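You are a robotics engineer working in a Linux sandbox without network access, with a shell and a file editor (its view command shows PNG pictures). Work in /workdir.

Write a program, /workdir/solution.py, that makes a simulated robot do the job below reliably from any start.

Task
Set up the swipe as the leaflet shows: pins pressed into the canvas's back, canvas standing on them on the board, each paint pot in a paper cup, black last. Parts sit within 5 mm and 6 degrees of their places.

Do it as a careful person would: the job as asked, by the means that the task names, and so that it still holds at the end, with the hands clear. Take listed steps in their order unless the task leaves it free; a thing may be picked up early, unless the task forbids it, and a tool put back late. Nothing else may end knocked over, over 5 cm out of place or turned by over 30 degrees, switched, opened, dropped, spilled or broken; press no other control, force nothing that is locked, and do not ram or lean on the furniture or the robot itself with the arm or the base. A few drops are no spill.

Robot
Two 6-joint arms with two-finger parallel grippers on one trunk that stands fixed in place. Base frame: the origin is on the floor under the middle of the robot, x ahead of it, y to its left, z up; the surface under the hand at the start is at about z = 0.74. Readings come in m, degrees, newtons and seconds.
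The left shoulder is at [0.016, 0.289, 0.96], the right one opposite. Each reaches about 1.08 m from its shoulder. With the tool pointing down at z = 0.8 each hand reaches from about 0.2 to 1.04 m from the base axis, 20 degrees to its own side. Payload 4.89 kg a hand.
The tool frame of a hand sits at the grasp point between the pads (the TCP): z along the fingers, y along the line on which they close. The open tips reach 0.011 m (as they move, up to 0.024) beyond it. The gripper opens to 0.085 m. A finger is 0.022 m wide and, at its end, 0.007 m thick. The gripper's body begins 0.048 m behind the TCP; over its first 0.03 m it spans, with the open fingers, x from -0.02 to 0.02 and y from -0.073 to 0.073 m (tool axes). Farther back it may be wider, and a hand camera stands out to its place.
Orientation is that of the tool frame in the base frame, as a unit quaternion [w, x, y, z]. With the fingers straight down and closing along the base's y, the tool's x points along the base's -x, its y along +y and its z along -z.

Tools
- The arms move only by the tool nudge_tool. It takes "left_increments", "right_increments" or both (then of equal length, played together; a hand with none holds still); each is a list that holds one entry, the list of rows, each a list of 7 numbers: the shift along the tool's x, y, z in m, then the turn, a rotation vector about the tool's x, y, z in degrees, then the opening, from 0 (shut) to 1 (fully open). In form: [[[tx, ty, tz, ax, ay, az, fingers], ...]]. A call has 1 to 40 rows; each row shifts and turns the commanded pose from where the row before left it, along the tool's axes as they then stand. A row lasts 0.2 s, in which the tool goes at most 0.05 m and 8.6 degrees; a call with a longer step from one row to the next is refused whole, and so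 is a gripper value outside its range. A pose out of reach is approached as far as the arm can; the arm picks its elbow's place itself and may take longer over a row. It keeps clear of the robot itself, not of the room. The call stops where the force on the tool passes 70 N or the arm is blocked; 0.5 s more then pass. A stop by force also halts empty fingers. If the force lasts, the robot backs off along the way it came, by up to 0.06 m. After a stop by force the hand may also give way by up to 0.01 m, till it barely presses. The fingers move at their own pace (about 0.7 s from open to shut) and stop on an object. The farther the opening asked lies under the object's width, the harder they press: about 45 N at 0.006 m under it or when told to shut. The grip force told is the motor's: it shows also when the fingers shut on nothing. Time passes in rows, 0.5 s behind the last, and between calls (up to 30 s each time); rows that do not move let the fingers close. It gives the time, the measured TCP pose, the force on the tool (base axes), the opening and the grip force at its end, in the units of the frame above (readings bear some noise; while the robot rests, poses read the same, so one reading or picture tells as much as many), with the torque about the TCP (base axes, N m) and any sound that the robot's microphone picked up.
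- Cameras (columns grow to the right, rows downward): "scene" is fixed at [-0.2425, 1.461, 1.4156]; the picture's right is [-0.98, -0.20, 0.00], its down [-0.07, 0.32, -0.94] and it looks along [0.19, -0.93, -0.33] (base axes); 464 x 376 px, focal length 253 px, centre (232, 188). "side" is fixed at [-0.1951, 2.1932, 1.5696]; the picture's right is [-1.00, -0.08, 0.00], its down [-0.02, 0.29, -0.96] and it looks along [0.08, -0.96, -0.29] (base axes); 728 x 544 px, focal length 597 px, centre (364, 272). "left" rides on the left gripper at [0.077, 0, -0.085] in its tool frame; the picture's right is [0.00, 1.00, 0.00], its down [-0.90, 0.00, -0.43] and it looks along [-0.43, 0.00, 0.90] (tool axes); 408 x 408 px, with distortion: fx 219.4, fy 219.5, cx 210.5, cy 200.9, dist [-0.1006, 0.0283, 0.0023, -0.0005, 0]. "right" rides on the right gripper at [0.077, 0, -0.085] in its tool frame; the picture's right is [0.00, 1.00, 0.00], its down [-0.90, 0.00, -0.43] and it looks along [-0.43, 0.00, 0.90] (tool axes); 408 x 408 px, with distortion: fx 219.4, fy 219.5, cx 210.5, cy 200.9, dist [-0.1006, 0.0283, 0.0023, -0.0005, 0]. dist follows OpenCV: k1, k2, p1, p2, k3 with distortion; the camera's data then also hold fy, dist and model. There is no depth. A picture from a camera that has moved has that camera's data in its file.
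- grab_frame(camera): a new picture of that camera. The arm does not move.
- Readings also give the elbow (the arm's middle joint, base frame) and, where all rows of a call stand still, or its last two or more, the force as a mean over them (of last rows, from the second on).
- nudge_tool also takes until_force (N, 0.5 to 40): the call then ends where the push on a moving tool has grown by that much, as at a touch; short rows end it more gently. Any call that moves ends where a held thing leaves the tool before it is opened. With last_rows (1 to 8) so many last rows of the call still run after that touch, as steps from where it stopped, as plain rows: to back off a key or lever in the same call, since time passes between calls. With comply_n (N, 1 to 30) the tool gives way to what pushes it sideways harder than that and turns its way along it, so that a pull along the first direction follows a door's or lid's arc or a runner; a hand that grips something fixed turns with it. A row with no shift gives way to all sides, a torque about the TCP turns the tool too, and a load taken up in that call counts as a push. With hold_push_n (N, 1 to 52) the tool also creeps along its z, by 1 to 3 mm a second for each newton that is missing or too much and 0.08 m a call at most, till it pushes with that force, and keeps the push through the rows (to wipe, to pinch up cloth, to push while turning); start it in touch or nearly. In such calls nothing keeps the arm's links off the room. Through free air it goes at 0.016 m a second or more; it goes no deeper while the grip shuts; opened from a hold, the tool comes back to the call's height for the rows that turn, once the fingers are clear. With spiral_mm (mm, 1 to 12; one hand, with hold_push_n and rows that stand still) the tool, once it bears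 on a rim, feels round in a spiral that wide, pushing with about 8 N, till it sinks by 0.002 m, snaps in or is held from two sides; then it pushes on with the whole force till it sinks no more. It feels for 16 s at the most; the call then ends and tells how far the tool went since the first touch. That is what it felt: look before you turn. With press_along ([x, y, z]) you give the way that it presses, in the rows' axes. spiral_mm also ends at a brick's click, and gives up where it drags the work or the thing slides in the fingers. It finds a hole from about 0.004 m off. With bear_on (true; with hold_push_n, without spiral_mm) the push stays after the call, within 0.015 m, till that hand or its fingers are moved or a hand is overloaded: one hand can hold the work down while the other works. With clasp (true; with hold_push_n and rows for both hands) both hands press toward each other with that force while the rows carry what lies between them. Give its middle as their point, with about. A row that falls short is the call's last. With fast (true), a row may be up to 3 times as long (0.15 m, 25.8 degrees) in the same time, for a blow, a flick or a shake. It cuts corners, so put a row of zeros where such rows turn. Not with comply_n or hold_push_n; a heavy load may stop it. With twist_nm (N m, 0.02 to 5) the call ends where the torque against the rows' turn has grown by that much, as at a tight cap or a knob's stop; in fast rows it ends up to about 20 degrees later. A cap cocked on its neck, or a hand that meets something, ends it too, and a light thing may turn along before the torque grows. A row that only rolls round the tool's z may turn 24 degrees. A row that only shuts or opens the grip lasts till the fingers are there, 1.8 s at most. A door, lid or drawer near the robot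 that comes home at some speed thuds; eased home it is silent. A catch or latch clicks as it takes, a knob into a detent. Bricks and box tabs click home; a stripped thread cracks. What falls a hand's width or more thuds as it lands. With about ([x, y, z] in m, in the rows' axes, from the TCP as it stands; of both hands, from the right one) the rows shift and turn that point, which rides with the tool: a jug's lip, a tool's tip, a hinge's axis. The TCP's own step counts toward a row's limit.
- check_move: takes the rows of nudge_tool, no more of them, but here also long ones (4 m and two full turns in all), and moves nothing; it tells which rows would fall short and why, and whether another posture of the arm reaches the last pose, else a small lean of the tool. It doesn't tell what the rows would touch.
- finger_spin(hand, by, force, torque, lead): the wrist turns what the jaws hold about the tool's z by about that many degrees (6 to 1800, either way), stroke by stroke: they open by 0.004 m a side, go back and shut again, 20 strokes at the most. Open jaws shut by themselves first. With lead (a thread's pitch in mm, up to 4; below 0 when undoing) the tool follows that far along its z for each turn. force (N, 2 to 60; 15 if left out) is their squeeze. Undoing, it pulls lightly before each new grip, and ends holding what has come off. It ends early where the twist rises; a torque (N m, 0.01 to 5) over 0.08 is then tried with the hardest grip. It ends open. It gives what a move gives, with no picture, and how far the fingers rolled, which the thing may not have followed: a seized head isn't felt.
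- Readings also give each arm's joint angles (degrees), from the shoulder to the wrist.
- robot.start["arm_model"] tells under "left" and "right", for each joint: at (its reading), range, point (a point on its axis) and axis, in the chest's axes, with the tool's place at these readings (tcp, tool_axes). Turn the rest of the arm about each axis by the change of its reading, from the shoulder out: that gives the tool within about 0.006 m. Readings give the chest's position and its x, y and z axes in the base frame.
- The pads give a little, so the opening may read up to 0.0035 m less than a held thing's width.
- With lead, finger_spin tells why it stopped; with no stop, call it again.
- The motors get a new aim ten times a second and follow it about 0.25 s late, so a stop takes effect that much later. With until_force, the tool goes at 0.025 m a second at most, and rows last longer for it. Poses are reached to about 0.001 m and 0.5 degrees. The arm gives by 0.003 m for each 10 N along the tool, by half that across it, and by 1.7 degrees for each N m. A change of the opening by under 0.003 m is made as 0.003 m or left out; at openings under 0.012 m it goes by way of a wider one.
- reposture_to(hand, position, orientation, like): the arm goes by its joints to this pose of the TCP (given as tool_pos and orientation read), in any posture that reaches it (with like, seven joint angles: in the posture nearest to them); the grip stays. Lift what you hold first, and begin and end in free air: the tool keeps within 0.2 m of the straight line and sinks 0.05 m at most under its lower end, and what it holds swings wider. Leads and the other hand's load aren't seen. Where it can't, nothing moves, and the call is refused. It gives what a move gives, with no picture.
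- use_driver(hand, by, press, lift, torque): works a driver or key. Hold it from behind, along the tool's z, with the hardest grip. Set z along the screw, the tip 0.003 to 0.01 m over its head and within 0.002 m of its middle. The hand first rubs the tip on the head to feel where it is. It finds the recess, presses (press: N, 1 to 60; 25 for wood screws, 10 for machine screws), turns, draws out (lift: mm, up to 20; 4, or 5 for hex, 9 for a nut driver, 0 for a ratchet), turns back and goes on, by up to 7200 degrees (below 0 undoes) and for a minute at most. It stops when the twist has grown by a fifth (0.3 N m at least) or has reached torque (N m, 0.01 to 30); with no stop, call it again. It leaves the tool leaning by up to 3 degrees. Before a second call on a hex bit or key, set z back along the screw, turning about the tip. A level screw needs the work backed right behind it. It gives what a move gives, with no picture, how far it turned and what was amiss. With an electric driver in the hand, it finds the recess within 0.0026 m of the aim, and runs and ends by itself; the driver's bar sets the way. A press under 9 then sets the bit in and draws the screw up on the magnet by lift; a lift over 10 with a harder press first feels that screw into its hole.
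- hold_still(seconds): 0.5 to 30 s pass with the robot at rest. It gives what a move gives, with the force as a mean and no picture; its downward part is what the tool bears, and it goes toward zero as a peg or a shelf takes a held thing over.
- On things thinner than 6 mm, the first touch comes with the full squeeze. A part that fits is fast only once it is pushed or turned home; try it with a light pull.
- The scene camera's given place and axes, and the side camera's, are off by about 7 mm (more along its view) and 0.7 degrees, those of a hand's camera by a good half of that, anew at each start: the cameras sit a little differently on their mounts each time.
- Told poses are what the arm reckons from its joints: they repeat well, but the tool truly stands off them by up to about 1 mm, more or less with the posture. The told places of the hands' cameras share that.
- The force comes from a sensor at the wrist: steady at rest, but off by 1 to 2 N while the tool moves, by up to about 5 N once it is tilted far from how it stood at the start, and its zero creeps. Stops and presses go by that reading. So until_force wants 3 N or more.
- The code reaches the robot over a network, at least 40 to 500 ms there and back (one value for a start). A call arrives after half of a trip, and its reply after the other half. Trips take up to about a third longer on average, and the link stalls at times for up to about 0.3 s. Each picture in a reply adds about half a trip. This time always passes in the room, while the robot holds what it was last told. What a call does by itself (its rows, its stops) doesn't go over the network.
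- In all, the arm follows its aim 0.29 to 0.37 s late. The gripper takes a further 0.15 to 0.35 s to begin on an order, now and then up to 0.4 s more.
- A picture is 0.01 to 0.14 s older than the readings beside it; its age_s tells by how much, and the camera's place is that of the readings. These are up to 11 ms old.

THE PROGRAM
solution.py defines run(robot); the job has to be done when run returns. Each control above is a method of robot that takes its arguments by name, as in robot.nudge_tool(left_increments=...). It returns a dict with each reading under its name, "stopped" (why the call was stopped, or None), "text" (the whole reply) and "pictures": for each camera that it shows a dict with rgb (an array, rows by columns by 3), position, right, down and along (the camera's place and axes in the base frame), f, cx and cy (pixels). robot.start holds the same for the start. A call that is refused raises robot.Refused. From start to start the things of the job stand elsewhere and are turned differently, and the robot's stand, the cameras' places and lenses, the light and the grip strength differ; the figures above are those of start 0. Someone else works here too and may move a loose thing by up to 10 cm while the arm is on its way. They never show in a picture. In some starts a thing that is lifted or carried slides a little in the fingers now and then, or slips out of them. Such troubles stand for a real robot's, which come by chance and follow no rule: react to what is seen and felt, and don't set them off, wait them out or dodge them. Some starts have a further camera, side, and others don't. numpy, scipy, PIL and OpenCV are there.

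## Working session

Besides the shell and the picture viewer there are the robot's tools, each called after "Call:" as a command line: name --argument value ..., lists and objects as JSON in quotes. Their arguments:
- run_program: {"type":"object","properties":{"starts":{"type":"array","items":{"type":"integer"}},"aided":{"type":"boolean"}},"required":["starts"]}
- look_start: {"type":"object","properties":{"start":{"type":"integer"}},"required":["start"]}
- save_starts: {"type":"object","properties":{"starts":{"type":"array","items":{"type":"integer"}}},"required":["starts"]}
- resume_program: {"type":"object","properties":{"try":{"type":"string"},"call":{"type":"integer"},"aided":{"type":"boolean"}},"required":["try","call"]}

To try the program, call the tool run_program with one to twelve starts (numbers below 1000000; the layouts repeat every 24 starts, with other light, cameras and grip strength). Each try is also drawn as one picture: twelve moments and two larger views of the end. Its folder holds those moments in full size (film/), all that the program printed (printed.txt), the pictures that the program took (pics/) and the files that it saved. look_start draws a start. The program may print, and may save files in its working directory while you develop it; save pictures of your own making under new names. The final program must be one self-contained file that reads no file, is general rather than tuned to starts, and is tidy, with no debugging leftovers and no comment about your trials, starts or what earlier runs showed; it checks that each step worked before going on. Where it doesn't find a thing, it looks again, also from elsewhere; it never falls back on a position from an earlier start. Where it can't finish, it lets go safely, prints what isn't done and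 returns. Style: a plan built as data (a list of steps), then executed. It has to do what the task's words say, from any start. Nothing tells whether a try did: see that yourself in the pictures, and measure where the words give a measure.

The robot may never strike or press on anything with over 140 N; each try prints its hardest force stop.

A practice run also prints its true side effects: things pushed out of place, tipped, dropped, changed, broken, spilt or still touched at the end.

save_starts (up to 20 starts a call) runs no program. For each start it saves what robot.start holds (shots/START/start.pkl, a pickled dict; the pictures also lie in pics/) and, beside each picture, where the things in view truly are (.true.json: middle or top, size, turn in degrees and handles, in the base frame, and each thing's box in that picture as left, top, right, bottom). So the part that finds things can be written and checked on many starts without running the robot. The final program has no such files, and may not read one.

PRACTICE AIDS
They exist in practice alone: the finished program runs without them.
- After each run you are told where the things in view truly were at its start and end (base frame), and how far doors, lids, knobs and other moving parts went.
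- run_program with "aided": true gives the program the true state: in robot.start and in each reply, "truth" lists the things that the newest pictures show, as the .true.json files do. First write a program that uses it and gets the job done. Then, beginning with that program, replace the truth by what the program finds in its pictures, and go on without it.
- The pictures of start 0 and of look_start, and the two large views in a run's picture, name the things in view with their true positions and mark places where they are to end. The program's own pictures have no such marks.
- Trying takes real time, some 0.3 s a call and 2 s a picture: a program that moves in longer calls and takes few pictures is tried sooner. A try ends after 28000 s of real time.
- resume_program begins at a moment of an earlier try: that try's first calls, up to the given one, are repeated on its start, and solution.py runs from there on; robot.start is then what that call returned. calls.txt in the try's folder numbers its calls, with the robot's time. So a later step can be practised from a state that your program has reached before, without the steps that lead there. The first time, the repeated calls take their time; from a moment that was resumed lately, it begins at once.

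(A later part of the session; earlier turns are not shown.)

```bash
cd /workdir; cat src/g_steps.py | head -420
```

```text
# ---------------------------------------------------------------- the work

RESTS = {"left": np.array([0.5, 0.55, 1.05]), "right": np.array([0.5, -0.55, 1.05])}
# Where the cameras search: points of the table, with the hand's yaw and lean.
VANTAGES = [(0.78, 0.15, 0, 6), (0.8, 0.38, 0, 6), (0.98, 0.3, 0, 20), (0.98, 0.0, 0, 20), (0.72, 0.3, 0, -6), (0.72, 0.0, 0, -6),
            (0.85, 0.5, -60, 10), (0.85, 0.2, 60, 10), (0.85, 0.2, -70, 10)]
TUNING_VIEWS = [(0.3, 0, 0), (0.3, 85, -5), (0.3, -85, -5), (0.28, 0, 28)]
HOVER = 0.04
HANDOVER = np.array([0.745, 0.0, TABLE + 0.125])
TURNOVER = np.array([0.7, 0.0, TABLE + 0.25])
CANVAS_TILT, CANVAS_BITE = 6.0, 0.02


class Job:
    def __init__(self, robot):
        self.left, self.right = self.hands = Hand(robot, "left"), Hand(robot, "right")
        self.scene = Scene()
        self.tuned = []
        self.holder = self.held = self.style = None
        self.canvas_grip = {}
        self.reviewed = False

    # ------------------------------------------------------------ getting about

    def rest(self, hand):
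        if np.linalg.norm(hand.at - RESTS[hand.side]) > 0.02:
            hand.travel(RESTS[hand.side], facing(0), OVERHEAD)

    def use(self, hand):
        """Gives a hand the table to itself."""
        self.rest(self.right if hand is self.left else self.left)
        return hand

    def hand_near(self, point):
        """The hand to look at a point with: the one that is out already, unless the point lies far on the other side."""
        out = max(self.hands, key=lambda hand: np.linalg.norm(hand.at - RESTS[hand.side]))
        other = self.right if out is self.left else self.left
        return self.use(self.holder or (out if point[1] * MIRROR[out.side][1] > -0.2 else other))

    def move_over(self, hand, at, axes):
        """Travels to a pose, just high enough to pass over all that stands near the way."""
        prisms = self.scene.prisms()
        way = at_height(np.linspace(hand.at, at, 12), TABLE)
        tops = [prism[6] for prism in prisms if clearance(way, prism[None]).min() < 0.16]
        hand.travel(at, axes, max([TABLE + 0.02, *tops]) + 0.018, upright=self.held is not None and self.held.kind != "pin")

    def overlook(self, hand, target, distance, yaw=0.0, lean=0.0):
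        if not len(hand.load):
            hand.opening = FULL_GAP
        return hand.peer(at_height(target, TABLE), distance, yaw, lean)

    def search(self, hand, take_in, found, what):
        """Looks over a hand's side of the table, from one place after the other, till something is found."""
        side = MIRROR[hand.side][1]
        for x, y, yaw, lean in VANTAGES:
            if not found():
                around = np.array([x, self.scene.board[1] / 2 + side * (y + 0.1 * (side < 0))])
                take_in(self.overlook(self.use(hand), around, 0.42, side * yaw, lean), around)
        if not found():
            raise Trouble(f"{what} not found")

    def take_in_left(self, view, around):
        self.scene.note_canvas_and_pins(view, around, 0.36)
        self.scene.note_block(view, around, 0.25)

    def take_in_right(self, view, around):
        self.scene.note_cups_and_pots(view, around, 0.36)

    def inspect(self, thing):
        """A thing as a near look shows it, with its neighbours brought up to date."""
        hand, scene = self.hand_near(thing.at), self.scene
        for yaw, lean in ((0, 4), (-50 * MIRROR[hand.side][1], 0)):
            view = self.overlook(hand, thing.at, 0.22 + thing.at[2] - TABLE, yaw, lean)
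            if thing.kind == "pin":
                found = scene.note_canvas_and_pins(view, thing.at, 0)[0]
                scene.note_block(view, thing.at, 0.2)
            else:
                found = scene.note_cups_and_pots(view, thing.at, 0.16)
            alike = [new for new in found if (new.kind, new.colour) == (thing.kind, thing.colour) and apart(new.at, thing.at) < 0.12]
            if alike:
                break
        if thing in scene.loose:
            scene.loose.remove(thing)
        new = min(alike, key=lambda new: apart(new.middle, thing.middle), default=None)
        if new is None or apart(new.middle, thing.middle) > 0.03:
            raise Trouble(f"the {thing.kind} is no longer where it was")
        return new

    # ------------------------------------------------------------ getting ready

    def tune_camera(self, hand):
        """Finds the board, and from several views of it how the hand's camera sits on its mount."""
        scene = self.scene
        self.use(hand)
        for y in (0.0, 0.3, -0.3):
            if scene.board is None:
                seen = see_board(self.overlook(hand, [0.82, y], 0.45, 0, 6), [0.82, y], 0.4)
                scene.board = seen and seen[0]
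        if scene.board is None:
            raise Trouble("the board is not found")
        sightings = []
        for distance, yaw, lean in TUNING_VIEWS:
            middle = placed(scene.board, [0, 0.04])
            view = self.overlook(hand, middle, distance, yaw, lean)
            seen = see_board(view, middle, 0.24)
            if seen:
                scene.board = seen[0]
                sightings.append((view, seen[1]))
        if len(sightings) < 3:
            scene.board = None
            raise Trouble("the board was seen too seldom")
        mount, frame, error = tune_mount(sightings, scene.board)
        note("   mount", hand.side, mount, frame, error)
        if error > 0.6:
            raise Trouble("the views of the board disagree")
        hand.mount[:], scene.board = mount, frame
        scene.note_rack(sightings[0][0])
        self.tuned.append(hand)

    def find_board(self, hand):
        """Looks for the board again; what is on it goes along."""
        scene = self.scene
        for yaw, lean in ((0, 6), (40, 15), (-40, 15)):
            middle = placed(scene.board, [0, 0.07])
            view = self.overlook(hand, middle, 0.4, yaw, lean)
            if scene.confirm_board(view):
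                return
            filled = see_pots(view, SEATED["pot"], middle, 0.3) + see_cups(view, SEATED["cup"], middle, 0.3)
            seen = see_board(view, middle, 0.3, filled)
            if seen:
                scene.board = seen[0]
                if scene.standing is not None:
                    scene.standing = scene.board.copy()
                return
        raise Trouble("the board is not found")

    # ------------------------------------------------------------ small things

    def holding(self):
        hand, style = self.holder, self.style
        return hand.squeeze > 0.5 if self.held.kind == "cup" else hand.gap > min(style.closing + 0.001, style.width - 0.004) and hand.squeeze > 5

    def in_hand(self):
        """The held thing in the base frame."""
        at, axes = self.holder.measured()
        return Thing(self.held.kind, at + axes @ self.held.at, axes @ self.held.axis, self.held.colour, self.held.score)

    def hold(self, thing):
        at, axes = self.holder.measured()
        self.held = Thing(thing.kind, (thing.at - at) @ axes, thing.axis @ axes, thing.colour, thing.score)
        self.holder.load = self.held.rings().reshape(-1, 3)

    def check_hold(self, view):
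        """Sees how the held thing sits in the fingers now."""
        if not self.holding():
            raise Trouble(f"the {self.held.kind} has slipped out")
        thing, axes = self.in_hand(), self.holder.measured()[1]
        best = thing.refit(view, leeway([0.002, 0.0005, 0.002], [1, 4, 1], axes), 0.004)
        if best.score < 0.7:
            grip = thing.at + thing.axis * self.style.station
            for turn, slide in itertools.product((0, -15, 15, -30, 30), (0, 0.006)):
                axis = turn_by(axes[:, 1] * turn) @ thing.axis
                guess = Thing(thing.kind, grip - axis * self.style.station - UP * slide, axis, thing.colour)
                fit = guess.refit(view, leeway([0.003, 0.0005, 0.003], [1, 8, 1], axes), 0.006)
                if fit.score > best.score + 0.08:
                    best = fit
        note("   in hand", (best.at - thing.at) @ axes * 1000, turn_of(turn_onto(thing.axis, best.axis)) @ axes, round(best.score, 2))
        if best.score > 0.45:
            self.hold(best)
        return self.in_hand()

    def pick(self, thing, grasp):
        hand, style = self.use(grasp.hand), grasp.style
        hand.opening = style.opening
        self.move_over(hand, grasp.at + UP * HOVER, grasp.axes)
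        exact = thing.refit(hand.look(), leeway([0.002, 0.002, 0], [0, 0, 5]), 0.004)
        note("   hover", thing.kind, (exact.at - thing.at) * 1000, angle_between(exact.axis, thing.axis), round(exact.score, 2))
        if exact.score < 0.5:
            raise Trouble(f"the {thing.kind} is no longer where it was")
        turn = turn_onto(thing.axis, exact.axis)
        hand.arrive(exact.at + turn @ (grasp.at - thing.at) + UP * HOVER, turn @ grasp.axes, 0.001)
        if hand.feel(-UP * HOVER, 5) and hand.measured()[0][2] > grasp.at[2] + 0.0015:
            raise Trouble(f"the fingers met something on their way to the {thing.kind}")
        hand.fingers(style.closing)
        if style.skews != (0,):
            across = hand.axes[:, 1] * np.sign(hand.axes[:, 1] @ exact.axis)
            axis = across if 90 in style.skews else unit(exact.axis - across * (across @ exact.axis))
            exact = Thing(thing.kind, exact.middle - axis * PIN_BODY / 2, axis)
        self.holder, self.style = hand, style
        self.hold(exact)
        if not self.holding():
            raise Trouble(f"the fingers missed the {thing.kind}")
        self.scene.loose.remove(thing)

    def placing(self, goal):
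        """The tool pose that brings the held thing to a goal."""
        hand = self.holder
        places, axes, costs, ways = placings(self.scene, Grasp(hand, self.style, *hand.measured(), 0), self.in_hand(), goal)
        costs += np.abs(wrap(np.arange(len(costs)) * 10.0)) / (50 if apart(hand.at, goal.at) < 0.06 else 400)
        if not goal.upright and goal.score:
            costs += 5 * np.maximum(1 - ways @ goal.axis, 0) ** 0.5
        if not np.isfinite(costs.min()):
            raise Trouble(f"there is no room to put the {goal.kind} down")
        return places[costs.argmin()], axes[costs.argmin()]

    def let_go(self):
        """Opens the fingers and lifts them clear."""
        hand = self.holder
        hand.fingers(max(hand.gap, 2 * OUTLINES[self.held.kind][0, 1]) + 0.011)
        self.holder = self.held = None
        hand.load = np.zeros((0, 3))
        hand.shift(UP * HOVER, 0.012)

    def lay_down(self, goal):
        """Leaves the held thing on the table."""
        hand = self.holder
        at, axes = self.placing(goal)
        self.move_over(hand, at + UP * 0.025, axes)
        if self.style.skews == (0,):
            self.check_hold(hand.look())
            at, axes = self.placing(goal)
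            hand.arrive(at + UP * 0.02, axes, 0.002)
        hand.feel(UP * (at[2] - hand.measured()[0][2] - (0.002 if goal.kind == "cup" else 0.008)), 4, 0.003)
        self.scene.loose.append(self.in_hand())
        self.let_go()
        return self.scene.loose[-1]

    def fetch(self, stock, goal):
        """Picks one of some things up so that it can go to a goal, moving it to a better place first if it has to."""
        thing = min(stock, key=lambda thing: getattr(direct_grasp(self.scene, self.hands, thing, goal), "cost", 20) - 5 * thing.score)
        for _ in range(4):
            thing = self.inspect(thing)
            grasp = direct_grasp(self.scene, self.hands, thing, goal)
            station = way_station(self.scene, self.hands, thing, goal) if grasp is None or grasp.cost > 9 else None
            note("   plan", thing.kind, thing.colour, thing.at, thing.axis, round(thing.score, 2))
            note("     ", grasp and (grasp.hand.side, grasp.style.opening, round(grasp.cost, 1), round(angle_between(grasp.axes[:, 2], -UP))),
                 station and (round(station[0], 1), station[1].hand.side, station[1].style.skews, station[2].at))
            if grasp and not (station and station[0] < grasp.cost):
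                return self.pick(thing, grasp)
            if not station:
                thing.score -= 3
                raise Trouble(f"there is no way to take the {thing.kind}")
            self.pick(thing, station[1])
            thing = self.lay_down(station[2])
        raise Trouble(f"the {thing.kind} doesn't come to lie right")

    # ------------------------------------------------------------ pins

    def look_at_holes(self, hand=None):
        """Looks at the canvas that lies on its face till it is plain what its holes hold."""
        scene = self.scene
        if scene.lying is None:
            return
        hand, found = hand or self.hand_near(scene.lying), False
        for distance, yaw, lean in ((0.32, -75, 0), (0.4, 0, 4), (0.4, 70, 0), (0.5, -50, 0)):
            view = self.overlook(hand, scene.lying, distance, yaw, lean)
            if scene.note_canvas_and_pins(view, scene.lying, 0.3)[1]:
                scene.note_block(view, scene.lying, 0.25)
                found = True
                note("   holes", scene.lying, scene.holes, [(pin.at[:2], round(pin.score, 2)) for pin in scene.loose])
                if "unknown" not in scene.holes:
                    return
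        if not found:
            scene.lying = None
            raise Trouble("the canvas is no longer where it was")

    def press_pin(self):
        scene = self.scene
        self.search(self.left, self.take_in_left, lambda: scene.lying is not None and len(scene.stock("pin")) >= scene.holes.count("empty"),
                    "canvas or pins")
        if "unknown" in scene.holes:
            return
        k = max((k for k, state in enumerate(scene.holes) if state == "empty"), key=lambda k: apart(scene.home("pin", k).at, SHOULDER))
        self.fetch(scene.stock("pin"), scene.home("pin", k))
        for _ in range(3):
            if self.push_pin(*self.aim_pin(k)):
                scene.holes[k] = "unknown"
                return self.let_go()
        raise Trouble("the pin doesn't go in")

    def aim_pin(self, k):
        """Gives the tool's pose in which the held pin's needle is at the mouth of a hole."""
        hand, scene = self.holder, self.scene
        for _ in range(4):
            goal = scene.home("pin", k)
            at, axes = self.placing(goal)
            self.move_over(hand, at + UP * (PIN_LENGTH - PIN_BODY + 0.012), axes)
            view = hand.look()
            pin, hole = self.check_hold(view), see_hole(view, goal.at, 0.008)
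            note("   hole", hole, goal.at)
            if hole is None:
                self.look_at_holes(hand)
                if scene.holes[k] != "empty":
                    raise Trouble("the hole isn't free")
            elif angle_between(pin.axis, -UP) < 4:
                break
        else:
            raise Trouble("the pin can't be aimed at its hole")

        # A touch beside the hole tells how far along its line of sight the needle's tip is.
        tip = pin.at + pin.axis * PIN_LENGTH
        eye, sight = (view.eye - view.tool_at) @ view.tool_axes, unit(tip - view.eye) @ view.tool_axes
        beside = hole + 0.013 * heading(scene.lying[2]) * -CORNERS[k, 0]
        hand.go(hand.at + beside + UP * 0.006 - tip, pace=0.01)
        if not hand.feel(-UP * 0.012, 4, 0.0015):
            raise Trouble("the needle didn't meet the canvas")
        at, axes = hand.measured()
        eye, sight = at + axes @ eye, axes @ sight
        touch = eye + sight * (CANVAS_BACK - eye[2]) / sight[2]
        note("   touch", (touch - self.in_hand().at - self.in_hand().axis * PIN_LENGTH) * 1000)
        if np.linalg.norm(touch - beside) > 0.008:
            raise Trouble("the needle met the canvas at an unlikely height")
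        return at + hole - touch, axes

    def push_pin(self, at, axes):
        """Presses the held pin in from the mouth of its hole; tells whether it went home."""
        hand = self.holder
        hand.follow([(hand.at + UP * 0.005, hand.axes), None, (at + UP * 0.004, hand.axes)], 0.01)
        hand.arrive(at + UP * 0.004, axes, 0.0005)
        for force, travel, least in ((8, 0.018, 0.0035), (24, 0.028, 0.0), (36, 0.036, 0.0)):
            hand.feel(-UP * travel, force, 0.002)
            depth = at[2] - hand.measured()[0][2]
            note("   depth", force, (hand.measured()[0] - at) * 1000)
            if "snap" in hand.reply["text"]:
                return True
            if depth < least:
                break
        if depth > PIN_LENGTH - PIN_BODY - 0.0015:
            return True
        hand.shift(UP * (depth + 0.012), 0.005)
        return False

    # ------------------------------------------------------------ canvas

    def hold_canvas(self, hand, at, axes):
        """Notes where the canvas is in a hand; its z points out of its back."""
        tool_at, tool_axes = hand.measured()
        self.canvas_grip[hand] = (at - tool_at) @ tool_axes, tool_axes.T @ axes
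        corners = np.vstack([lattice(*[[-1, 1]] * 3) * CANVAS_BOX, at_height(HOLES, CANVAS_BOX[2] + PIN_BODY)])
        hand.load = self.canvas_grip[hand][0] + corners @ self.canvas_grip[hand][1].T

    def release_canvas(self, hand, gap):
        hand.fingers(gap)
        del self.canvas_grip[hand]
        hand.load = np.zeros((0, 3))

    def canvas_pose(self, hand):
        if hand.gap < hand.opening + 0.004:
            self.release_canvas(hand, 0.05)
            raise Trouble("the canvas has slipped out")
        (at, axes), (offset, turn) = hand.measured(), self.canvas_grip[hand]
        return at + axes @ offset, axes @ turn

    def tool_for_canvas(self, hand, at, axes):
        offset, turn = self.canvas_grip[hand]
        return at - axes @ turn.T @ offset, axes @ turn.T

    def grip_canvas(self, hand, width, at, axes):
        hand.fingers(width - 0.012)
        if abs(hand.gap - width + 0.002) > 0.003:
            hand.fingers(width + 0.025)
            raise Trouble("the fingers missed the canvas")
        self.hold_canvas(hand, at, axes)

    def lift_canvas(self):
        """The left hand takes the canvas by a long bar and holds it out with that bar on the far side."""
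        hand, scene = self.use(self.left), self.scene
        frame, style, options = scene.lying, Style(0, 0.005, CANVAS_BAR + 0.015, 0, CANVAS_BAR), []
        middle = at_height(frame, TABLE + CANVAS_BOX[2])
        for bar, half, lean in itertools.product((-1, 1), (0, 180), (-20, -10, 0, 10, 20)):
            axes, turn = facing(frame[2] + half, lean), rot("z", -90 * bar - frame[2])
            at = grip_place(Thing("bar", at_height(placed(frame, [0, bar * (CANVAS_HALF[1] - CANVAS_BAR / 2)]), CANVAS_BACK - 0.006), UP), style, axes)
            out = HANDOVER + turn @ (at - middle), turn @ axes
            cost = pose_costs(scene.prisms(), hand, at[None], axes[None], style.opening, 0.1)[0]
            cost += pose_costs(scene.prisms(), hand, out[0][None], out[1][None], style.opening, HOVER)[0] + abs(lean) / 20
            options.append((cost, at, axes, out))
        cost, at, axes, out = min(options, key=lambda option: option[0])
        if not np.isfinite(cost):
            raise Trouble("there is no way to take the canvas")
        hand.opening = style.opening
        self.move_over(hand, at + UP * 0.06, axes)
        seen, share = fit_slab(hand.look(), CANVAS_BOX, frame, CANVAS_BACK, 0.003)
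        note("   canvas hover", seen - frame, share, cost)
        if share < 0.45 or apart(seen, frame) > 0.004:
            raise Trouble("the canvas is no longer where it was")
        hand.arrive(at + UP * 0.025, axes, 0.001)
        if hand.feel(-UP * 0.025, 5) and hand.measured()[0][2] > at[2] + 0.002:
            raise Trouble("the fingers met something on their way to the canvas")
        self.grip_canvas(hand, CANVAS_BAR, middle, rot("z", frame[2]))
        scene.lying = None
        hand.shift(UP * 0.02, 0.01)
        hand.travel(*out, HANDOVER[2] - CANVAS_BOX[2] - 0.005, upright=True)

    def edge_grip(self, at, axes, roll):
        """The right hand's pose on the near long edge of the canvas."""
        ahead = axes[:, 1] * np.sign(axes[0, 1])
        normal = axes[:, 2] * np.sign(axes[2, 2]) * roll
        return at + ahead * (CANVAS_BITE - CANVAS_HALF[1] - tip_reach(CANVAS_THICK)), np.column_stack([np.cross(normal, ahead), normal, ahead])

    def hand_canvas_over(self):
        left, right = self.left, self.right
        at, axes = self.canvas_pose(left)
        grip, level = self.edge_grip(at, axes, 1)
        right.opening = 0.055
        if apart(right.at, grip) > 0.15:
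            right.travel(grip + [-0.09, -0.22, 0.1], level, OVERHEAD)
        right.go(grip + [-0.09, 0, 0.05], level)
        seen = fit_box(right.look(), CANVAS_BOX, at, axes, leeway([0.004, 0.002, 0.004], [1, 6, 1], axes), 0.012)
        note("   handover", (seen[0] - at) * 1000, turn_of(seen[1] @ axes.T), seen[2])
        if seen[2] > 0.5:
            at, axes = seen[:2]
        grip, level = self.edge_grip(at, axes, 1)
        right.go(grip - level[:, 2] * 0.04, level)
        if right.feel(level[:, 2] * 0.04, 5):
            right.shift(-level[:, 2] * 0.04)
            raise Trouble("the fingers met the canvas's edge")
        self.grip_canvas(right, CANVAS_THICK, at, axes)
        self.release_canvas(left, CANVAS_BAR + 0.015)
        left.shift(UP * 0.07, 0.02)
```

```bash
cd /workdir; cat src/g_steps.py | tail -n +421; cat src/h_plan.py debug.py dev.py
```

```text
        left.travel(RESTS["left"], facing(0), left.at[2] - 0.03)

    def turn_canvas_over(self):
        rolls = [(TURNOVER, facing(0, 90) @ rot("z", roll)) for roll in (90, 45, 0, -45, -90)]
        self.right.follow([rolls[0], None, *rolls[1:]])

    def canvas_over_spots(self):
        """The canvas's pose, face up and tipped forward, with its far pins in their spots."""
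        board = self.scene.board
        toe = np.array([0, HOLES[-1, 1] + PIN_OUTLINE[0, 1], -CANVAS_BOX[2] - PIN_BODY])
        tipped = rot("z", board[2]) @ rot("x", -CANVAS_TILT)
        at = at_height(placed(board, toe[:2]), SPOT_FLOOR) - tipped @ toe
        axes = self.canvas_pose(self.right)[1]
        return at, max((tipped @ rot(axis, 180) for axis in "xy"), key=lambda flipped: np.trace(flipped.T @ axes))

    def watch_board(self, yaw=0.0):
        return self.overlook(self.left, placed(self.scene.board, [0, 0.02]), 0.38, yaw, 4)

    def set_canvas_down(self):
        hand, scene = self.right, self.scene
        at, axes = self.tool_for_canvas(hand, *self.canvas_over_spots())
        hand.follow([(at_height(at, max(hand.at[2], at[2] + 0.015)), axes), None, (at + UP * 0.015, axes)], 0.03)
        for _ in range(4):
            view = self.watch_board()
            if not scene.confirm_board(view):
                hand.shift(UP * 0.04)
                self.find_board(self.left)
                view = self.watch_board()
            at, axes = self.canvas_pose(hand)
            seen = fit_box(view, CANVAS_BOX, at, axes, leeway([0.006, 0.006, 0.0007], [0.5, 0.5, 4], axes), 0.015)
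            note("   canvas in hand", (seen[0] - at) * 1000, turn_of(seen[1] @ axes.T), seen[2])
            if seen[2] < 0.5:
                raise Trouble("the canvas is not seen in the fingers")
            self.hold_canvas(hand, *seen[:2])
            at, axes = self.tool_for_canvas(hand, *self.canvas_over_spots())
            moved = apart(hand.measured()[0], at) + 0.15 * np.radians(np.linalg.norm(turn_of(axes @ hand.measured()[1].T)))
            hand.arrive(at + UP * 0.012, axes)
            if moved < 0.006:
                break
        hand.feel(-UP * 0.018, 4, 0.002)
        note("   canvas down", (hand.measured()[0] - at) * 1000)
        self.release_canvas(hand, 0.05)
        scene.standing = scene.board.copy()
        hand.shift(-heading(bearing(axes[:, 2])) * 0.05, 0.01)
        hand.shift(UP * 0.1)

    def look_at_canvas(self):
        """Sees where the canvas is, unless a hand holds it."""
        scene = self.scene
        if self.canvas_grip or scene.standing is None:
            return self.look_at_holes()
        for yaw in (0, -50):
            view = self.watch_board(yaw)
            if not scene.confirm_board(view):
                self.find_board(self.left)
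            frame, share = fit_slab(view, CANVAS_BOX, scene.standing, CANVAS_FACE, 0.01)
            note("   standing", frame, scene.board, share)
            if share < 0.55:
                frame = see_slab(view, "pale", CANVAS_BOX, CANVAS_FACE, scene.standing, 0.15)
            if frame is not None:
                scene.standing = np.array([*frame[:2], scene.board[2] + wrap(frame[2] - scene.board[2], 180)])
                return
        scene.standing = None
        raise Trouble("the canvas is not seen on the board")

    def canvas_stands(self):
        scene = self.scene
        return scene.standing is not None and apart(placed(scene.standing, HOLES), placed(scene.board, HOLES)).max() < 0.0035

    def stand_canvas(self):
        scene = self.scene
        if not self.canvas_grip:
            if scene.standing is not None:
                raise Trouble("the canvas stands off its place")
            self.search(self.left, self.take_in_left, lambda: scene.lying is not None, "canvas")
            self.lift_canvas()
        if self.left in self.canvas_grip:
            self.hand_canvas_over()
        if self.canvas_pose(self.right)[1][2, 2] > 0:
            self.turn_canvas_over()
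        self.set_canvas_down()

    # ------------------------------------------------------------ cups and pots

    def look_at_well(self, k):
        """Looks at the rack till it is plain what a well holds."""
        scene = self.scene
        for yaw, lean in ((0, 8), (50, 8), (-50, 8)):
            well = scene.home("cup", k).at
            hand = self.hand_near(well)
            view = self.overlook(hand, well, 0.3, yaw, lean)
            if k in scene.note_rack(view):
                scene.note_cups_and_pots(view, well, 0.2)
                return
            if not scene.confirm_board(view):
                self.find_board(hand)
        raise Trouble("it can't be seen what the well holds")

    def fill_well(self, kind, k, colour=""):
        """Puts a cup into a well, or the pot of a colour into the cup there."""
        scene = self.scene
        colours = [colour for colour, state in zip(LEAFLET_ORDER, scene.wells) if state != "pot"]
        if scene.wells[k] == "unknown":
            return
        self.search(self.right, self.take_in_right, lambda: len(scene.stock("cup")) >= scene.wells.count("empty")
                    and all(scene.stock("pot", colour) for colour in colours), "cups or pots")
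        self.reviewed = False
        self.fetch(scene.stock(kind, colour), scene.home(kind, k))
        hand = self.holder
        for _ in range(3):
            at, axes = self.placing(scene.home(kind, k))
            self.move_over(hand, at + UP * RISES[kind], axes)
            view = hand.look()
            thing = self.check_hold(view)
            if not scene.confirm_board(view):
                self.find_board(hand)
                continue
            if angle_between(thing.axis, -UP) > 5:
                continue
            at, axes = self.placing(scene.home(kind, k))
            hand.arrive(at + UP * 0.065, axes, 0.001)
            hand.feel(-UP * (0.067 if kind == "cup" else 0.075), 4)
            note("   down", (hand.measured()[0] - at) * 1000)
            if hand.measured()[0][2] < at[2] + 0.005:
                scene.wells[k] = "unknown"
                return self.let_go()
        raise Trouble(f"the {kind} doesn't go into its place")

    # ------------------------------------------------------------ at the end, and after a trouble

    def review(self):
        """Looks the whole set-up over once more."""
        self.use(self.left)
        self.look_at_canvas()
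        unseen = set(range(len(WELLS))) - set(self.scene.note_rack(self.overlook(self.left, self.scene.home("cup", 2).at, 0.36, 0, 8)))
        for k in unseen:
            self.look_at_well(k)
        self.reviewed = True

    def put_aside(self):
        """Leaves the held thing in a free place."""
        thing, grasp = self.in_hand(), Grasp(self.holder, self.style, *self.holder.measured(), 0)
        for spot in free_spots(self.scene, thing, thing.at):
            if np.isfinite(placings(self.scene, grasp, thing, resting(thing, spot))[2].min()):
                return self.lay_down(resting(thing, spot))
        raise Trouble(f"there is no room to put the {thing.kind} aside")

    def recover(self):
        """Leaves the hands clear of the table, and empty but for the canvas."""
        for _ in range(3):
            try:
                if self.held and self.holding():
                    self.put_aside()
                self.holder = self.held = None
                for hand in self.hands:
                    if hand not in self.canvas_grip:
                        hand.load = np.zeros((0, 3))
                        if hand.at[2] < OVERHEAD:
                            hand.shift(UP * HOVER, 0.015)
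                return
            except Trouble as trouble:
                print(f"Getting clear: {trouble}")

    def clear_hands(self):
        for hand in self.hands:
            self.rest(hand)

    def hands_clear(self):
        return all(np.linalg.norm(hand.at - RESTS[hand.side]) < 0.02 for hand in self.hands)


# ---------------------------------------------------------------- the plan

@dataclass
class Step:
    """What is to be so, the actions that do it and then look at the result, and the test whether it is so."""
    name: str
    actions: list
    done: object
    tries: int = 6


def make_plan(job):
    scene = job.scene
    plan = [Step(f"{hand.side} camera tuned on the board", [partial(job.tune_camera, hand)], partial(job.tuned.count, hand), 3)
            for hand in (job.right, job.left)]
    plan += [Step(f"pin {n} pressed into the canvas", [job.press_pin, job.look_at_holes], lambda n=n: scene.holes.count("pin") >= n)
             for n in range(1, len(HOLES) + 1)]
    plan += [Step("canvas standing on the board", [job.stand_canvas, job.look_at_canvas], job.canvas_stands)]
    plan += [Step(f"cup {k + 1} in the rack", [partial(job.fill_well, "cup", k), partial(job.look_at_well, k)],
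                  lambda k=k: scene.wells[k] in ("cup", "pot")) for k in range(len(WELLS))]
    plan += [Step(f"{colour} pot in its cup", [partial(job.fill_well, "pot", k, colour), partial(job.look_at_well, k)],
                  lambda k=k: scene.wells[k] == "pot") for k, colour in enumerate(LEAFLET_ORDER)]
    return plan + [Step("set-up looked over", [job.review], lambda: job.reviewed), Step("hands clear", [job.clear_hands], job.hands_clear)]


def run(robot):
    job = Job(robot)
    plan, tries = make_plan(job), Counter()
    while step := next((step for step in plan if not step.done()), None):
        if tries[step.name] == step.tries:
            print("Not done:", "; ".join(step.name for step in plan if not step.done()))
            return
        tries[step.name] += 1
        checkpoint(job, step)
        for action in step.actions:
            try:
                action()
            except Trouble as trouble:
                print(f"{step.name}: {trouble}")
                job.recover()
    print("The swipe is set up.")


import pickle, builtins, time as _time, os as _os, base64 as _b64
np.set_printoptions(precision=4,suppress=True,linewidth=200,legacy='1.25')
_log=open('log.txt','w',buffering=1)
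def note(*a): builtins.print(*a,file=_log)
def print(*a):
    note(">>",*a)
    if a[0].startswith(("Not done","The swipe","out of")): builtins.print(a[0][:90])
_calls=[0]; _t0=_time.time(); RESUME=None; SKIP=None; DEADLINE=1e18
class _Counting:
    def __init__(self,robot): self._r=robot; self.start=robot.start; self.Refused=robot.Refused
    def __getattr__(self,name):
        f=getattr(self._r,name)
        def call(**k): _calls[0]+=1; return f(**k)
        return call
class _Late(Exception): pass
def trace(h):
    if _time.time()>DEADLINE: raise _Late()
    p,R=h.measured(); L=h.reply
    extra=[l for l in L['text'].split('\n') if not l.startswith(('left','right','chest','time_s','truth','stopped')) and l.strip()]
    note(f"  . #{_calls[0]} {L['time_s']:.1f} {h.side[0]} {p} e{np.round((p-h.at)*1000,1)} F{h.force} g{h.gap} {h.squeeze} {(L['stopped'] or '')[:50]}",*[e[:150] for e in extra])
_n=[0]
def _saved_look(self):
    r=self.robot.grab_frame(camera=self.side); pic=r['pictures'][self.side]; _n[0]+=1
    v=View(pic,self.mount,self.gap,*self.measured())
    pickle.dump(dict(picture=pic,mount=self.mount.copy(),gap=v.gap,at=v.tool_at,axes=v.tool_axes,side=self.side,truth=r.get('truth')),open(f'v{_n[0]:03d}.pkl','wb'))
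    note(f'  look v{_n[0]:03d} {self.side}')
    v.number=_n[0]; v.truth=r.get('truth')
    return v
Hand.look=_saved_look
def checkpoint(job,step):
    note(f'== STEP {step.name} #{_calls[0]} real {_time.time()-_t0:.0f} cpu {_time.process_time():.0f}')
    sc=dict(vars(job.scene)); sc['loose']=[vars(t) for t in sc['loose']]
    st=dict(calls=_calls[0],n=_n[0],scene=sc,tuned=[h.side for h in job.tuned],grip={h.side:g for h,g in job.canvas_grip.items()},
            hands=[{k:({a:b for a,b in v.items() if a not in('pictures','truth','arm_model')} if k=='reply' else v) for k,v in vars(h).items() if k!='robot'} for h in job.hands])
    pickle.dump(st,open(f's{_calls[0]:03d}.pkl','wb'))
_init=Job.__init__
def _job_init(self,robot):
    robot=_Counting(robot)
    if RESUME:
        st=pickle.loads(_b64.b64decode(RESUME)); robot.start=st['hands'][0]['reply']
    _init(self,robot)
    note('cwd',_os.getcwd())
    if RESUME:
        _calls[0]=st['calls']; _n[0]=st['n']
        for h,d in zip(self.hands,st['hands']): vars(h).update(d)
        by={h.side:h for h in self.hands}
        vars(self.scene).update(st['scene']); self.scene.loose=[Thing(**t) for t in st['scene']['loose']]
        self.tuned+=[by[s] for s in st['tuned']]; self.canvas_grip.update({by[s]:g for s,g in st['grip'].items()})
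Job.__init__=_job_init
_plan=make_plan
def make_plan(job):
    plan=_plan(job)
    return [s for s in plan if not (SKIP and SKIP(job,s.name))]
_run=run
def run(robot):
    try: _run(robot)
    except _Late: print('out of real time')
import glob,json,pickle,time,os
exec(''.join(open(f).read() for f in sorted(glob.glob('/workdir/src/*.py'))))
from tools import sheet,load,pics,truth
np.set_printoptions(precision=4,suppress=True,linewidth=200)
def trace(h): pass
def rundir(run): return glob.glob(f"/workdir/runs/{run:03d}_*" if isinstance(run,int) else f"/workdir/runs/{run}")[0]
def VP(run,n,mount=None):
    f=glob.glob(f'{rundir(run)}/**/v{n:03d}.pkl',recursive=True)[0]
    d=pickle.load(open(f,'rb')); v=View(d['picture'],d['mount'] if mount is None else mount,d['gap'],d['at'],d['axes']); v.side=d['side']; v.truth=d['truth']; v.number=n; return v
def bgr(v): return np.ascontiguousarray(v.rgb[...,::-1]).astype(np.uint8)
def show(run,ns,cols=3,s=1.2,**k):
    ims=[]
    for n in ns:
        im=bgr(VP(run,n)); cv2.putText(im,f'{run}/{n}',(3,14),0,0.45,(0,0,255),1); ims.append(im)
    sheet(ims,cols=cols,s=s,**k)
def note(*a): pass
def draw(v,things,im=None,s=3,col=(0,255,0)):
    if im is None: im=cv2.resize(bgr(v),None,fx=s,fy=s,interpolation=cv2.INTER_CUBIC)
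    for t in things:
        pts=round_edges(OUTLINES[t.kind],t.at,turn_onto(UP,t.axis),v.eye)[0] if isinstance(t,Thing) else np.asarray(t)
        for p in (v.pixels(pts)+0.5)*s-0.5: cv2.circle(im,(int(round(p[0])),int(round(p[1]))),1,col,-1)
    return im
def crop(v,t,half=0.035,size=160,things=None):
    c=v.pixels(t.middle if isinstance(t,Thing) else t); r=half/v.grain(t.middle if isinstance(t,Thing) else t); z=size/2/r
    M=np.array([[z,0,size/2-z*c[0]],[0,z,size/2-z*c[1]]]); im=cv2.warpAffine(bgr(v),M,(size,size),flags=cv2.INTER_CUBIC)
    for x in (things if things is not None else [t]):
        pts=round_edges(OUTLINES[x.kind],x.at,turn_onto(UP,x.axis),v.eye)[0] if isinstance(x,Thing) else np.asarray(x).reshape(-1,3)
        for p in v.pixels(pts)@M[:,:2].T+M[:,2]: cv2.circle(im,(int(round(p[0])),int(round(p[1]))),1,(0,0,255),-1)
    return im
def VS(n,side):
    st=pickle.load(open(f'/workdir/shots/{n}/start.pkl','rb')); w,x,y,z=st[side+'_orientation']
    return View(st['pictures'][side],np.zeros(6),0.085,np.array(st[side+'_tool_pos']),Rotation.from_quat([x,y,z,w]).as_matrix())
```

```bash
cd /workdir; ls; ls runs; cat tools.py; cat mode.py; ls shots | head -50; ls runs/017_start0 | head -20
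```

```text
G.pkl
all.txt
build.sh
debug.py
dev.py
layouts.pkl
lib.py
main.py
mode.py
mount_left.pkl
mount_right.pkl
pics
resume.sh
runs
shots
solution.py
src
src_v1
start0
t1.py
t2.py
t3.py
t4.py
t5.py
t6.py
t7.py
t8.py
t9.py
tools.py
x.py
003_start0
004_start0
005_start0
006_start0
007_start0
008_start0
009_start0
010_start0
011_start0
012_start0
013_start0
014_start1
014_start2
014_start3
015_start1
016_start1
017_start0
017_start1
017_start2
017_start3
017_start6
017_start7
017_start8
017_start9
018_start0
018_start1
018_start3
018_start7
import cv2,numpy as np,pickle,json,glob
def up(path,out,s=3,box=None):
    im=cv2.imread(path)
    if box: im=im[box[1]:box[3],box[0]:box[2]]
    cv2.imwrite(out,cv2.resize(im,None,fx=s,fy=s,interpolation=cv2.INTER_CUBIC))
def truth(n):
    d={}
    out=[]
    for f in glob.glob(f'shots/{n}/pics/*.true.json'):
        for t in json.load(open(f))['things']:
            k=(t['name'],tuple(t['centre']))
            if k not in d: d[k]=1; out.append(t)
    return out
def sheet(fs,out='pics/a.png',cols=3,s=1.2,box=None,flip=False):
    ims=[]
    for f in fs:
        im=cv2.imread(f) if isinstance(f,str) else f
        if box: im=im[box[1]:box[3],box[0]:box[2]]
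        if flip: im=im[::-1,::-1]
        im=cv2.resize(im,None,fx=s,fy=s,interpolation=cv2.INTER_CUBIC)
        if isinstance(f,str): cv2.putText(im,f.split('/')[-1][:-4],(3,14),0,0.5,(0,0,255),1)
        ims.append(im)
    while len(ims)%cols: ims.append(ims[0]*0)
    cv2.imwrite(out,np.vstack([np.hstack(ims[i:i+cols]) for i in range(0,len(ims),cols)]))
def load(f):
    p=json.load(open(f[:-4]+'.json'))
    for k in ('position','right','down','along','dist'):
        if k in p: p[k]=np.array(p[k],float)
    p['rgb']=cv2.imread(f)[...,::-1].copy()
    return p
def pics(run,cam='*'):
    d=glob.glob(f'runs/{run:03d}_*')[0]
    return [f for f in sorted(glob.glob(f'{d}/pics/*_{cam}.png')) if '/000_' not in f]
from lib import *
def ortho(p,c,half,res,z=None,ex=(1,0,0),ey=(0,1,0),grid=0.01):
    c=np.array(c,float); n=int(half/res)
    a=np.arange(-n,n+1)*res
    X=c+a[:,None,None]*np.array(ex)+a[None,:,None]*np.array(ey)
    uv=project(p,X).astype(np.float32)
    im=cv2.remap(p['rgb'][...,::-1].copy(),uv[...,0],uv[...,1],cv2.INTER_CUBIC)
    if grid:
        ov=im.copy()
        for k in range(-int(half/grid),int(half/grid)+1):
            i=int(round(n+k*grid/res)); col=(0,0,255) if k==0 else (0,160,0)
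            cv2.line(ov,(i,0),(i,2*n),col,1);cv2.line(ov,(0,i),(2*n,i),col,1)
        im=cv2.addWeighted(im,0.6,ov,0.4,0)
    return im
DEADLINE=1798374359
def which(job): return {0.5488:0,0.5822:1,0.5281:3,0.5509:7,0.5869:4}.get(round(job.left.robot.start['left_tool_pos'][0],4))
_push=Job.push_pin; _cnt=[0]
def push_pin(self,at,axes):
    hand=self.holder; w=which(self); _cnt[0]+=1
    hand.follow([(hand.at + UP * 0.005, hand.axes), None, (at + UP * 0.004, hand.axes)], 0.01)
    if w==0:
        note('tool z',axes[:,2])
        for off in [(x,0) for x in (0,-1,-2,-3,-4,-5,1,2,3,4,5)]+[(0,y) for y in (-1,-2,-3,-4,1,2,3,4)]:
            p=at+np.array([*off,0])/1000
            hand.arrive(p+UP*0.003,axes,0.0006); p0=hand.measured()[0]; F0=hand.force
            hand.play([(hand.at-UP*0.008,hand.axes)],0.002,still=4)
            note('PROBE',off,np.round((p0-at)*1000,1),np.round((hand.measured()[0]-at)*1000,1),np.round(hand.force-F0,1))
            hand.shift(UP*0.008,0.004)
        raise _Late()
    off=heading(100*_cnt[0])*0.002
    hand.arrive(at+off+UP*0.002,axes,0.0006); F0=hand.force
    if w==1:
        hand.play([],still=3,hold_push_n=26,spiral_mm=4,press_along=[float(x) for x in -UP@hand.axes])
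        note('SPIRAL',off*1000,(hand.measured()[0]-at)*1000,hand.reply['stopped'],hand.reply['text'][-400:].replace('\n',' / ') if _cnt[0]==1 else '')
        hand.at,hand.axes=hand.measured()
        if 'snap' in hand.reply['text']: return True
    else:
        hand.play([(hand.at-UP*0.007,hand.axes)],0.002,still=3)
        for i in range(8):
            F=hand.force-F0; d=(hand.measured()[0]-at)*1000
            note('GUIDE',off*1000,np.round(d,1),np.round(F,1))
            if d[2]<-3 or np.hypot(*F[:2])<0.5: break
            hand.play([(hand.at+unit(F*[1,1,0])*0.0008,hand.axes)],0.002,still=3)
        if d[2]<-3:
            hand.feel(-UP*0.028,22,0.002)
            if 'snap' in hand.reply['text']: return True
    hand.shift(UP*0.025,0.005)
    return False
Job.push_pin=push_pin
def cups(job):
    sc=job.scene; hand=job.use(job.right)
    job.search(hand,job.take_in_right,lambda:len(sc.stock('cup'))>=5,'cups')
    for cup,last in zip(list(sc.stock('cup')),(0.044,0.040,0.034,0.02,0.0)):
        cup=job.inspect(cup); st=Style(0.001,0.02,0.07,0.048,0.048)
        g=grasps(sc,[hand],cup,[st])[0]
        hand.opening=0.07; job.move_over(hand,g.at+UP*0.04,g.axes); hand.arrive(g.at+UP*0.04,g.axes,0.001); hand.shift(-UP*0.04,0.01)
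        for gap in [x for x in (0.052,0.048,0.044,0.040,0.034,0.027,0.02,0.0) if x>=last]:
            hand.fingers(gap); hand.play([],still=3); note('GAP',cup.at[:2],gap,hand.gap,hand.squeeze)
        hand.play([(hand.at+UP*0.06,hand.axes)]); hand.look(); note('UP',hand.gap,hand.squeeze)
        hand.play([(hand.at+UP*0.0,hand.axes@rot('y',25)),(hand.at,hand.axes@rot('y',-25)),(hand.at,hand.axes)]); hand.look(); note('UP',hand.gap,hand.squeeze)
        hand.shift(-UP*0.0595,0.01); hand.fingers(0.07); hand.shift(UP*0.04); hand.look()
    raise _Late()
_plan2=make_plan
def make_plan(job):
    plan=_plan2(job)
    if which(job) in (7,): return plan[:1]+[Step('cups',[lambda:cups(job)],lambda:False,1)]
    return plan[1:6]
0
1
10
11
12
13
14
15
16
17
18
19
2
20
21
22
23
3
4
5
6
7
8
9
calls.txt
film
film.png
log.txt
pics
printed.txt
s000.pkl
s011.pkl
s020.pkl
s040.pkl
s073.pkl
s104.pkl
s115.pkl
s158.pkl
s199.pkl
s230.pkl
s259.pkl
s281.pkl
s305.pkl
s306.pkl
```

View /workdir/start0/pics/000_left.png

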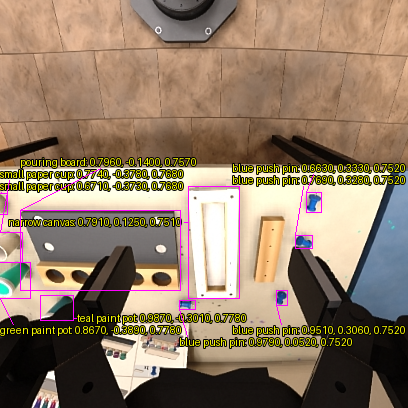

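```bash
cd /workdir; for s in 0 1 2 3 6 7 8 9; do echo "--- $s"; grep -E '^(>>|==)' runs/017_start$s/log.txt | cut -c1-150; done
```

```text
--- 0
== STEP right camera tuned on the board #0 real 0 cpu 1
== STEP left camera tuned on the board #11 real 52 cpu 4
== STEP pin 1 pressed into the canvas #20 real 103 cpu 6
== STEP pin 2 pressed into the canvas #40 real 203 cpu 10
== STEP pin 3 pressed into the canvas #73 real 363 cpu 11
== STEP pin 4 pressed into the canvas #104 real 520 cpu 14
>> pin 4 pressed into the canvas: the left arm didn't get through: stopped in row 24 (left hand): the held thing left the tool; the commanded pose is 
== STEP pin 4 pressed into the canvas #115 real 578 cpu 16
>> pin 4 pressed into the canvas: the pin doesn't go in
== STEP pin 4 pressed into the canvas #158 real 802 cpu 18
>> pin 4 pressed into the canvas: the pin doesn't go in
== STEP pin 4 pressed into the canvas #199 real 1027 cpu 21
== STEP canvas standing on the board #230 real 1189 cpu 22
== STEP cup 1 in the rack #259 real 1423 cpu 23
>> cup 1 in the rack: the cup has slipped out
>> cup 1 in the rack: it can't be seen what the well holds
== STEP cup 1 in the rack #281 real 1534 cpu 28
>> cup 1 in the rack: cups or pots not found
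>> cup 1 in the rack: it can't be seen what the well holds
== STEP canvas standing on the board #305 real 1650 cpu 39
>> canvas standing on the board: the canvas stands off its place
>> canvas standing on the board: the left arm didn't get through: fell short
== STEP canvas standing on the board #306 real 1657 cpu 39
>> canvas standing on the board: the canvas stands off its place
>> canvas standing on the board: the left arm didn't get through: fell short
== STEP canvas standing on the board #307 real 1658 cpu 39
>> canvas standing on the board: the canvas stands off its place
>> canvas standing on the board: the left arm didn't get through: fell short
== STEP canvas standing on the board #308 real 1660 cpu 39
>> canvas standing on the board: the canvas stands off its place
>> canvas standing on the board: the left arm didn't get through: fell short
== STEP canvas standing on the board #309 real 1662 cpu 39
>> canvas standing on the board: the canvas stands off its place
>> canvas standing on the board: the left arm didn't get through: fell short
>> Not done: canvas standing on the board; cup 1 in the rack; cup 2 in the rack; cup 3 in the rack; cup 4 in the rack; cup 5 in the rack; green pot in
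--- 1
== STEP right camera tuned on the board #0 real 0 cpu 1
== STEP left camera tuned on the board #11 real 59 cpu 4
== STEP pin 1 pressed into the canvas #20 real 113 cpu 6
== STEP pin 1 pressed into the canvas #24 real 135 cpu 9
== STEP pin 2 pressed into the canvas #41 real 235 cpu 11
== STEP pin 3 pressed into the canvas #73 real 431 cpu 13
== STEP pin 4 pressed into the canvas #105 real 625 cpu 16
== STEP canvas standing on the board #141 real 832 cpu 19
== STEP cup 1 in the rack #169 real 1110 cpu 19
>> cup 1 in the rack: the fingers missed the cup
>> Getting clear: the left arm didn't get through: stopped in row 5 (left hand): the held thing left the tool; the commanded pose is now the measured 
== STEP cup 1 in the rack #184 real 1191 cpu 23
>> cup 1 in the rack: it can't be seen what the well holds
== STEP cup 1 in the rack #205 real 1309 cpu 26
>> cup 1 in the rack: it can't be seen what the well holds
== STEP cup 1 in the rack #211 real 1335 cpu 27
>> cup 1 in the rack: it can't be seen what the well holds
== STEP cup 1 in the rack #217 real 1359 cpu 28
>> cup 1 in the rack: it can't be seen what the well holds
== STEP cup 1 in the rack #223 real 1385 cpu 29
>> cup 1 in the rack: it can't be seen what the well holds
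>> Not done: cup 1 in the rack; cup 2 in the rack; cup 3 in the rack; cup 4 in the rack; cup 5 in the rack; green pot in its cup; magenta pot in its c
--- 2
== STEP right camera tuned on the board #0 real 0 cpu 1
== STEP left camera tuned on the board #11 real 55 cpu 4
== STEP pin 1 pressed into the canvas #20 real 104 cpu 6
>> pin 1 pressed into the canvas: the left arm didn't get through: stopped in row 9 (left hand): the held thing left the tool; the commanded pose is n
== STEP pin 1 pressed into the canvas #35 real 179 cpu 10
== STEP pin 2 pressed into the canvas #57 real 299 cpu 13
== STEP pin 3 pressed into the canvas #90 real 468 cpu 15
>> pin 3 pressed into the canvas: the left arm didn't get through: stopped in row 36 (left hand): the held thing left the tool; the commanded pose is 
== STEP pin 3 pressed into the canvas #101 real 530 cpu 17
>> pin 3 pressed into the canvas: the pin doesn't go in
>> Getting clear: there is no room to put the pin down
>> Getting clear: there is no room to put the pin aside
>> Getting clear: there is no room to put the pin aside
== STEP pin 3 pressed into the canvas #144 real 789 cpu 21
>> pin 3 pressed into the canvas: canvas or pins not found
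>> Getting clear: there is no room to put the pin aside
>> Getting clear: there is no room to put the pin aside
>> Getting clear: there is no room to put the pin aside
== STEP pin 3 pressed into the canvas #164 real 931 cpu 32
>> pin 3 pressed into the canvas: the pin is no longer where it was
>> Getting clear: there is no room to put the pin aside
>> Getting clear: there is no room to put the pin aside
>> Getting clear: there is no room to put the pin aside
== STEP pin 3 pressed into the canvas #172 real 986 cpu 35
>> pin 3 pressed into the canvas: there is no way to take the pin
>> Getting clear: there is no room to put the pin aside
>> Getting clear: there is no room to put the pin aside
>> Getting clear: there is no room to put the pin aside
== STEP pin 3 pressed into the canvas #184 real 1092 cpu 51
>> pin 3 pressed into the canvas: the fingers missed the pin
>> Not done: pin 3 pressed into the canvas; pin 4 pressed into the canvas; canvas standing on the board; cup 1 in the rack; cup 2 in the rack; cup 3 i
--- 3
== STEP right camera tuned on the board #0 real 0 cpu 1
== STEP left camera tuned on the board #11 real 53 cpu 4
== STEP pin 1 pressed into the canvas #20 real 100 cpu 6
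== STEP pin 2 pressed into the canvas #52 real 254 cpu 11
== STEP pin 3 pressed into the canvas #80 real 401 cpu 13
>> pin 3 pressed into the canvas: the pin doesn't go in
== STEP pin 3 pressed into the canvas #123 real 597 cpu 16
>> pin 3 pressed into the canvas: the pin doesn't go in
== STEP pin 3 pressed into the canvas #166 real 807 cpu 18
== STEP pin 4 pressed into the canvas #186 real 915 cpu 20
== STEP canvas standing on the board #217 real 1083 cpu 22
== STEP cup 1 in the rack #245 real 1393 cpu 23
>> cup 1 in the rack: it can't be seen what the well holds
== STEP cup 1 in the rack #272 real 1521 cpu 28
>> cup 1 in the rack: it can't be seen what the well holds
== STEP cup 1 in the rack #278 real 1544 cpu 28
>> cup 1 in the rack: it can't be seen what the well holds
== STEP cup 1 in the rack #284 real 1568 cpu 29
>> cup 1 in the rack: it can't be seen what the well holds
== STEP cup 1 in the rack #290 real 1589 cpu 30
>> cup 1 in the rack: it can't be seen what the well holds
== STEP cup 1 in the rack #296 real 1612 cpu 31
>> cup 1 in the rack: it can't be seen what the well holds
>> Not done: cup 1 in the rack; cup 2 in the rack; cup 3 in the rack; cup 4 in the rack; cup 5 in the rack; green pot in its cup; magenta pot in its c
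--- 6
== STEP right camera tuned on the board #0 real 0 cpu 1
== STEP left camera tuned on the board #11 real 58 cpu 4
== STEP cup 1 in the rack #20 real 110 cpu 6
== STEP cup 2 in the rack #40 real 213 cpu 10
>> cup 2 in the rack: the cup doesn't go into its place
== STEP cup 2 in the rack #61 real 327 cpu 13
>> cup 2 in the rack: the cup is no longer where it was
== STEP cup 2 in the rack #68 real 363 cpu 15
== STEP cup 3 in the rack #83 real 449 cpu 17
>> cup 3 in the rack: the cup has slipped out
== STEP cup 4 in the rack #94 real 504 cpu 19
>> cup 4 in the rack: the cup is no longer where it was
== STEP cup 4 in the rack #100 real 529 cpu 20
>> cup 4 in the rack: cups or pots not found
== STEP cup 4 in the rack #120 real 636 cpu 30
>> cup 4 in the rack: cups or pots not found
== STEP cup 4 in the rack #140 real 738 cpu 40
>> cup 4 in the rack: cups or pots not found
== STEP cup 4 in the rack #160 real 836 cpu 50
>> cup 4 in the rack: cups or pots not found
== STEP cup 4 in the rack #180 real 941 cpu 60
>> cup 4 in the rack: cups or pots not found
>> Not done: cup 4 in the rack; cup 5 in the rack; green pot in its cup; magenta pot in its cup; teal pot in its cup; violet pot in its cup; black pot
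--- 7
== STEP right camera tuned on the board #0 real 0 cpu 1
== STEP left camera tuned on the board #11 real 55 cpu 4
== STEP cup 1 in the rack #20 real 104 cpu 6
>> cup 1 in the rack: it can't be seen what the well holds
== STEP cup 1 in the rack #50 real 240 cpu 11
>> cup 1 in the rack: it can't be seen what the well holds
== STEP cup 1 in the rack #56 real 264 cpu 12
>> cup 1 in the rack: it can't be seen what the well holds
== STEP cup 1 in the rack #62 real 287 cpu 13
>> cup 1 in the rack: it can't be seen what the well holds
== STEP cup 1 in the rack #68 real 310 cpu 14
>> cup 1 in the rack: it can't be seen what the well holds
== STEP cup 1 in the rack #74 real 330 cpu 15
>> cup 1 in the rack: it can't be seen what the well holds
>> Not done: cup 1 in the rack; cup 2 in the rack; cup 3 in the rack; cup 4 in the rack; cup 5 in the rack; green pot in its cup; magenta pot in its c
--- 8
== STEP right camera tuned on the board #0 real 0 cpu 1
== STEP left camera tuned on the board #11 real 53 cpu 4
== STEP cup 1 in the rack #20 real 103 cpu 6
== STEP cup 2 in the rack #45 real 223 cpu 13
>> cup 2 in the rack: the left arm didn't get through: stopped in row 6 (left hand): the held thing left the tool; the commanded pose is now the measu
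== STEP cup 2 in the rack #55 real 265 cpu 15
>> cup 2 in the rack: cups or pots not found
== STEP cup 2 in the rack #76 real 367 cpu 24
>> cup 2 in the rack: cups or pots not found
== STEP cup 2 in the rack #96 real 461 cpu 34
>> cup 2 in the rack: cups or pots not found
== STEP cup 2 in the rack #116 real 561 cpu 44
>> cup 2 in the rack: cups or pots not found
== STEP cup 2 in the rack #136 real 658 cpu 54
>> cup 2 in the rack: cups or pots not found
>> Not done: cup 2 in the rack; cup 3 in the rack; cup 4 in the rack; cup 5 in the rack; green pot in its cup; magenta pot in its cup; teal pot in its
--- 9
== STEP right camera tuned on the board #0 real 0 cpu 1
== STEP left camera tuned on the board #11 real 50 cpu 4
== STEP cup 1 in the rack #20 real 93 cpu 6
>> cup 1 in the rack: it can't be seen what the well holds
== STEP cup 1 in the rack #49 real 216 cpu 11
>> cup 1 in the rack: it can't be seen what the well holds
== STEP cup 1 in the rack #55 real 236 cpu 12
>> cup 1 in the rack: it can't be seen what the well holds
== STEP cup 1 in the rack #61 real 257 cpu 13
>> cup 1 in the rack: it can't be seen what the well holds
== STEP cup 1 in the rack #67 real 277 cpu 14
>> cup 1 in the rack: it can't be seen what the well holds
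== STEP cup 1 in the rack #73 real 298 cpu 15
>> cup 1 in the rack: it can't be seen what the well holds
>> Not done: cup 1 in the rack; cup 2 in the rack; cup 3 in the rack; cup 4 in the rack; cup 5 in the rack; green pot in its cup; magenta pot in its c
```

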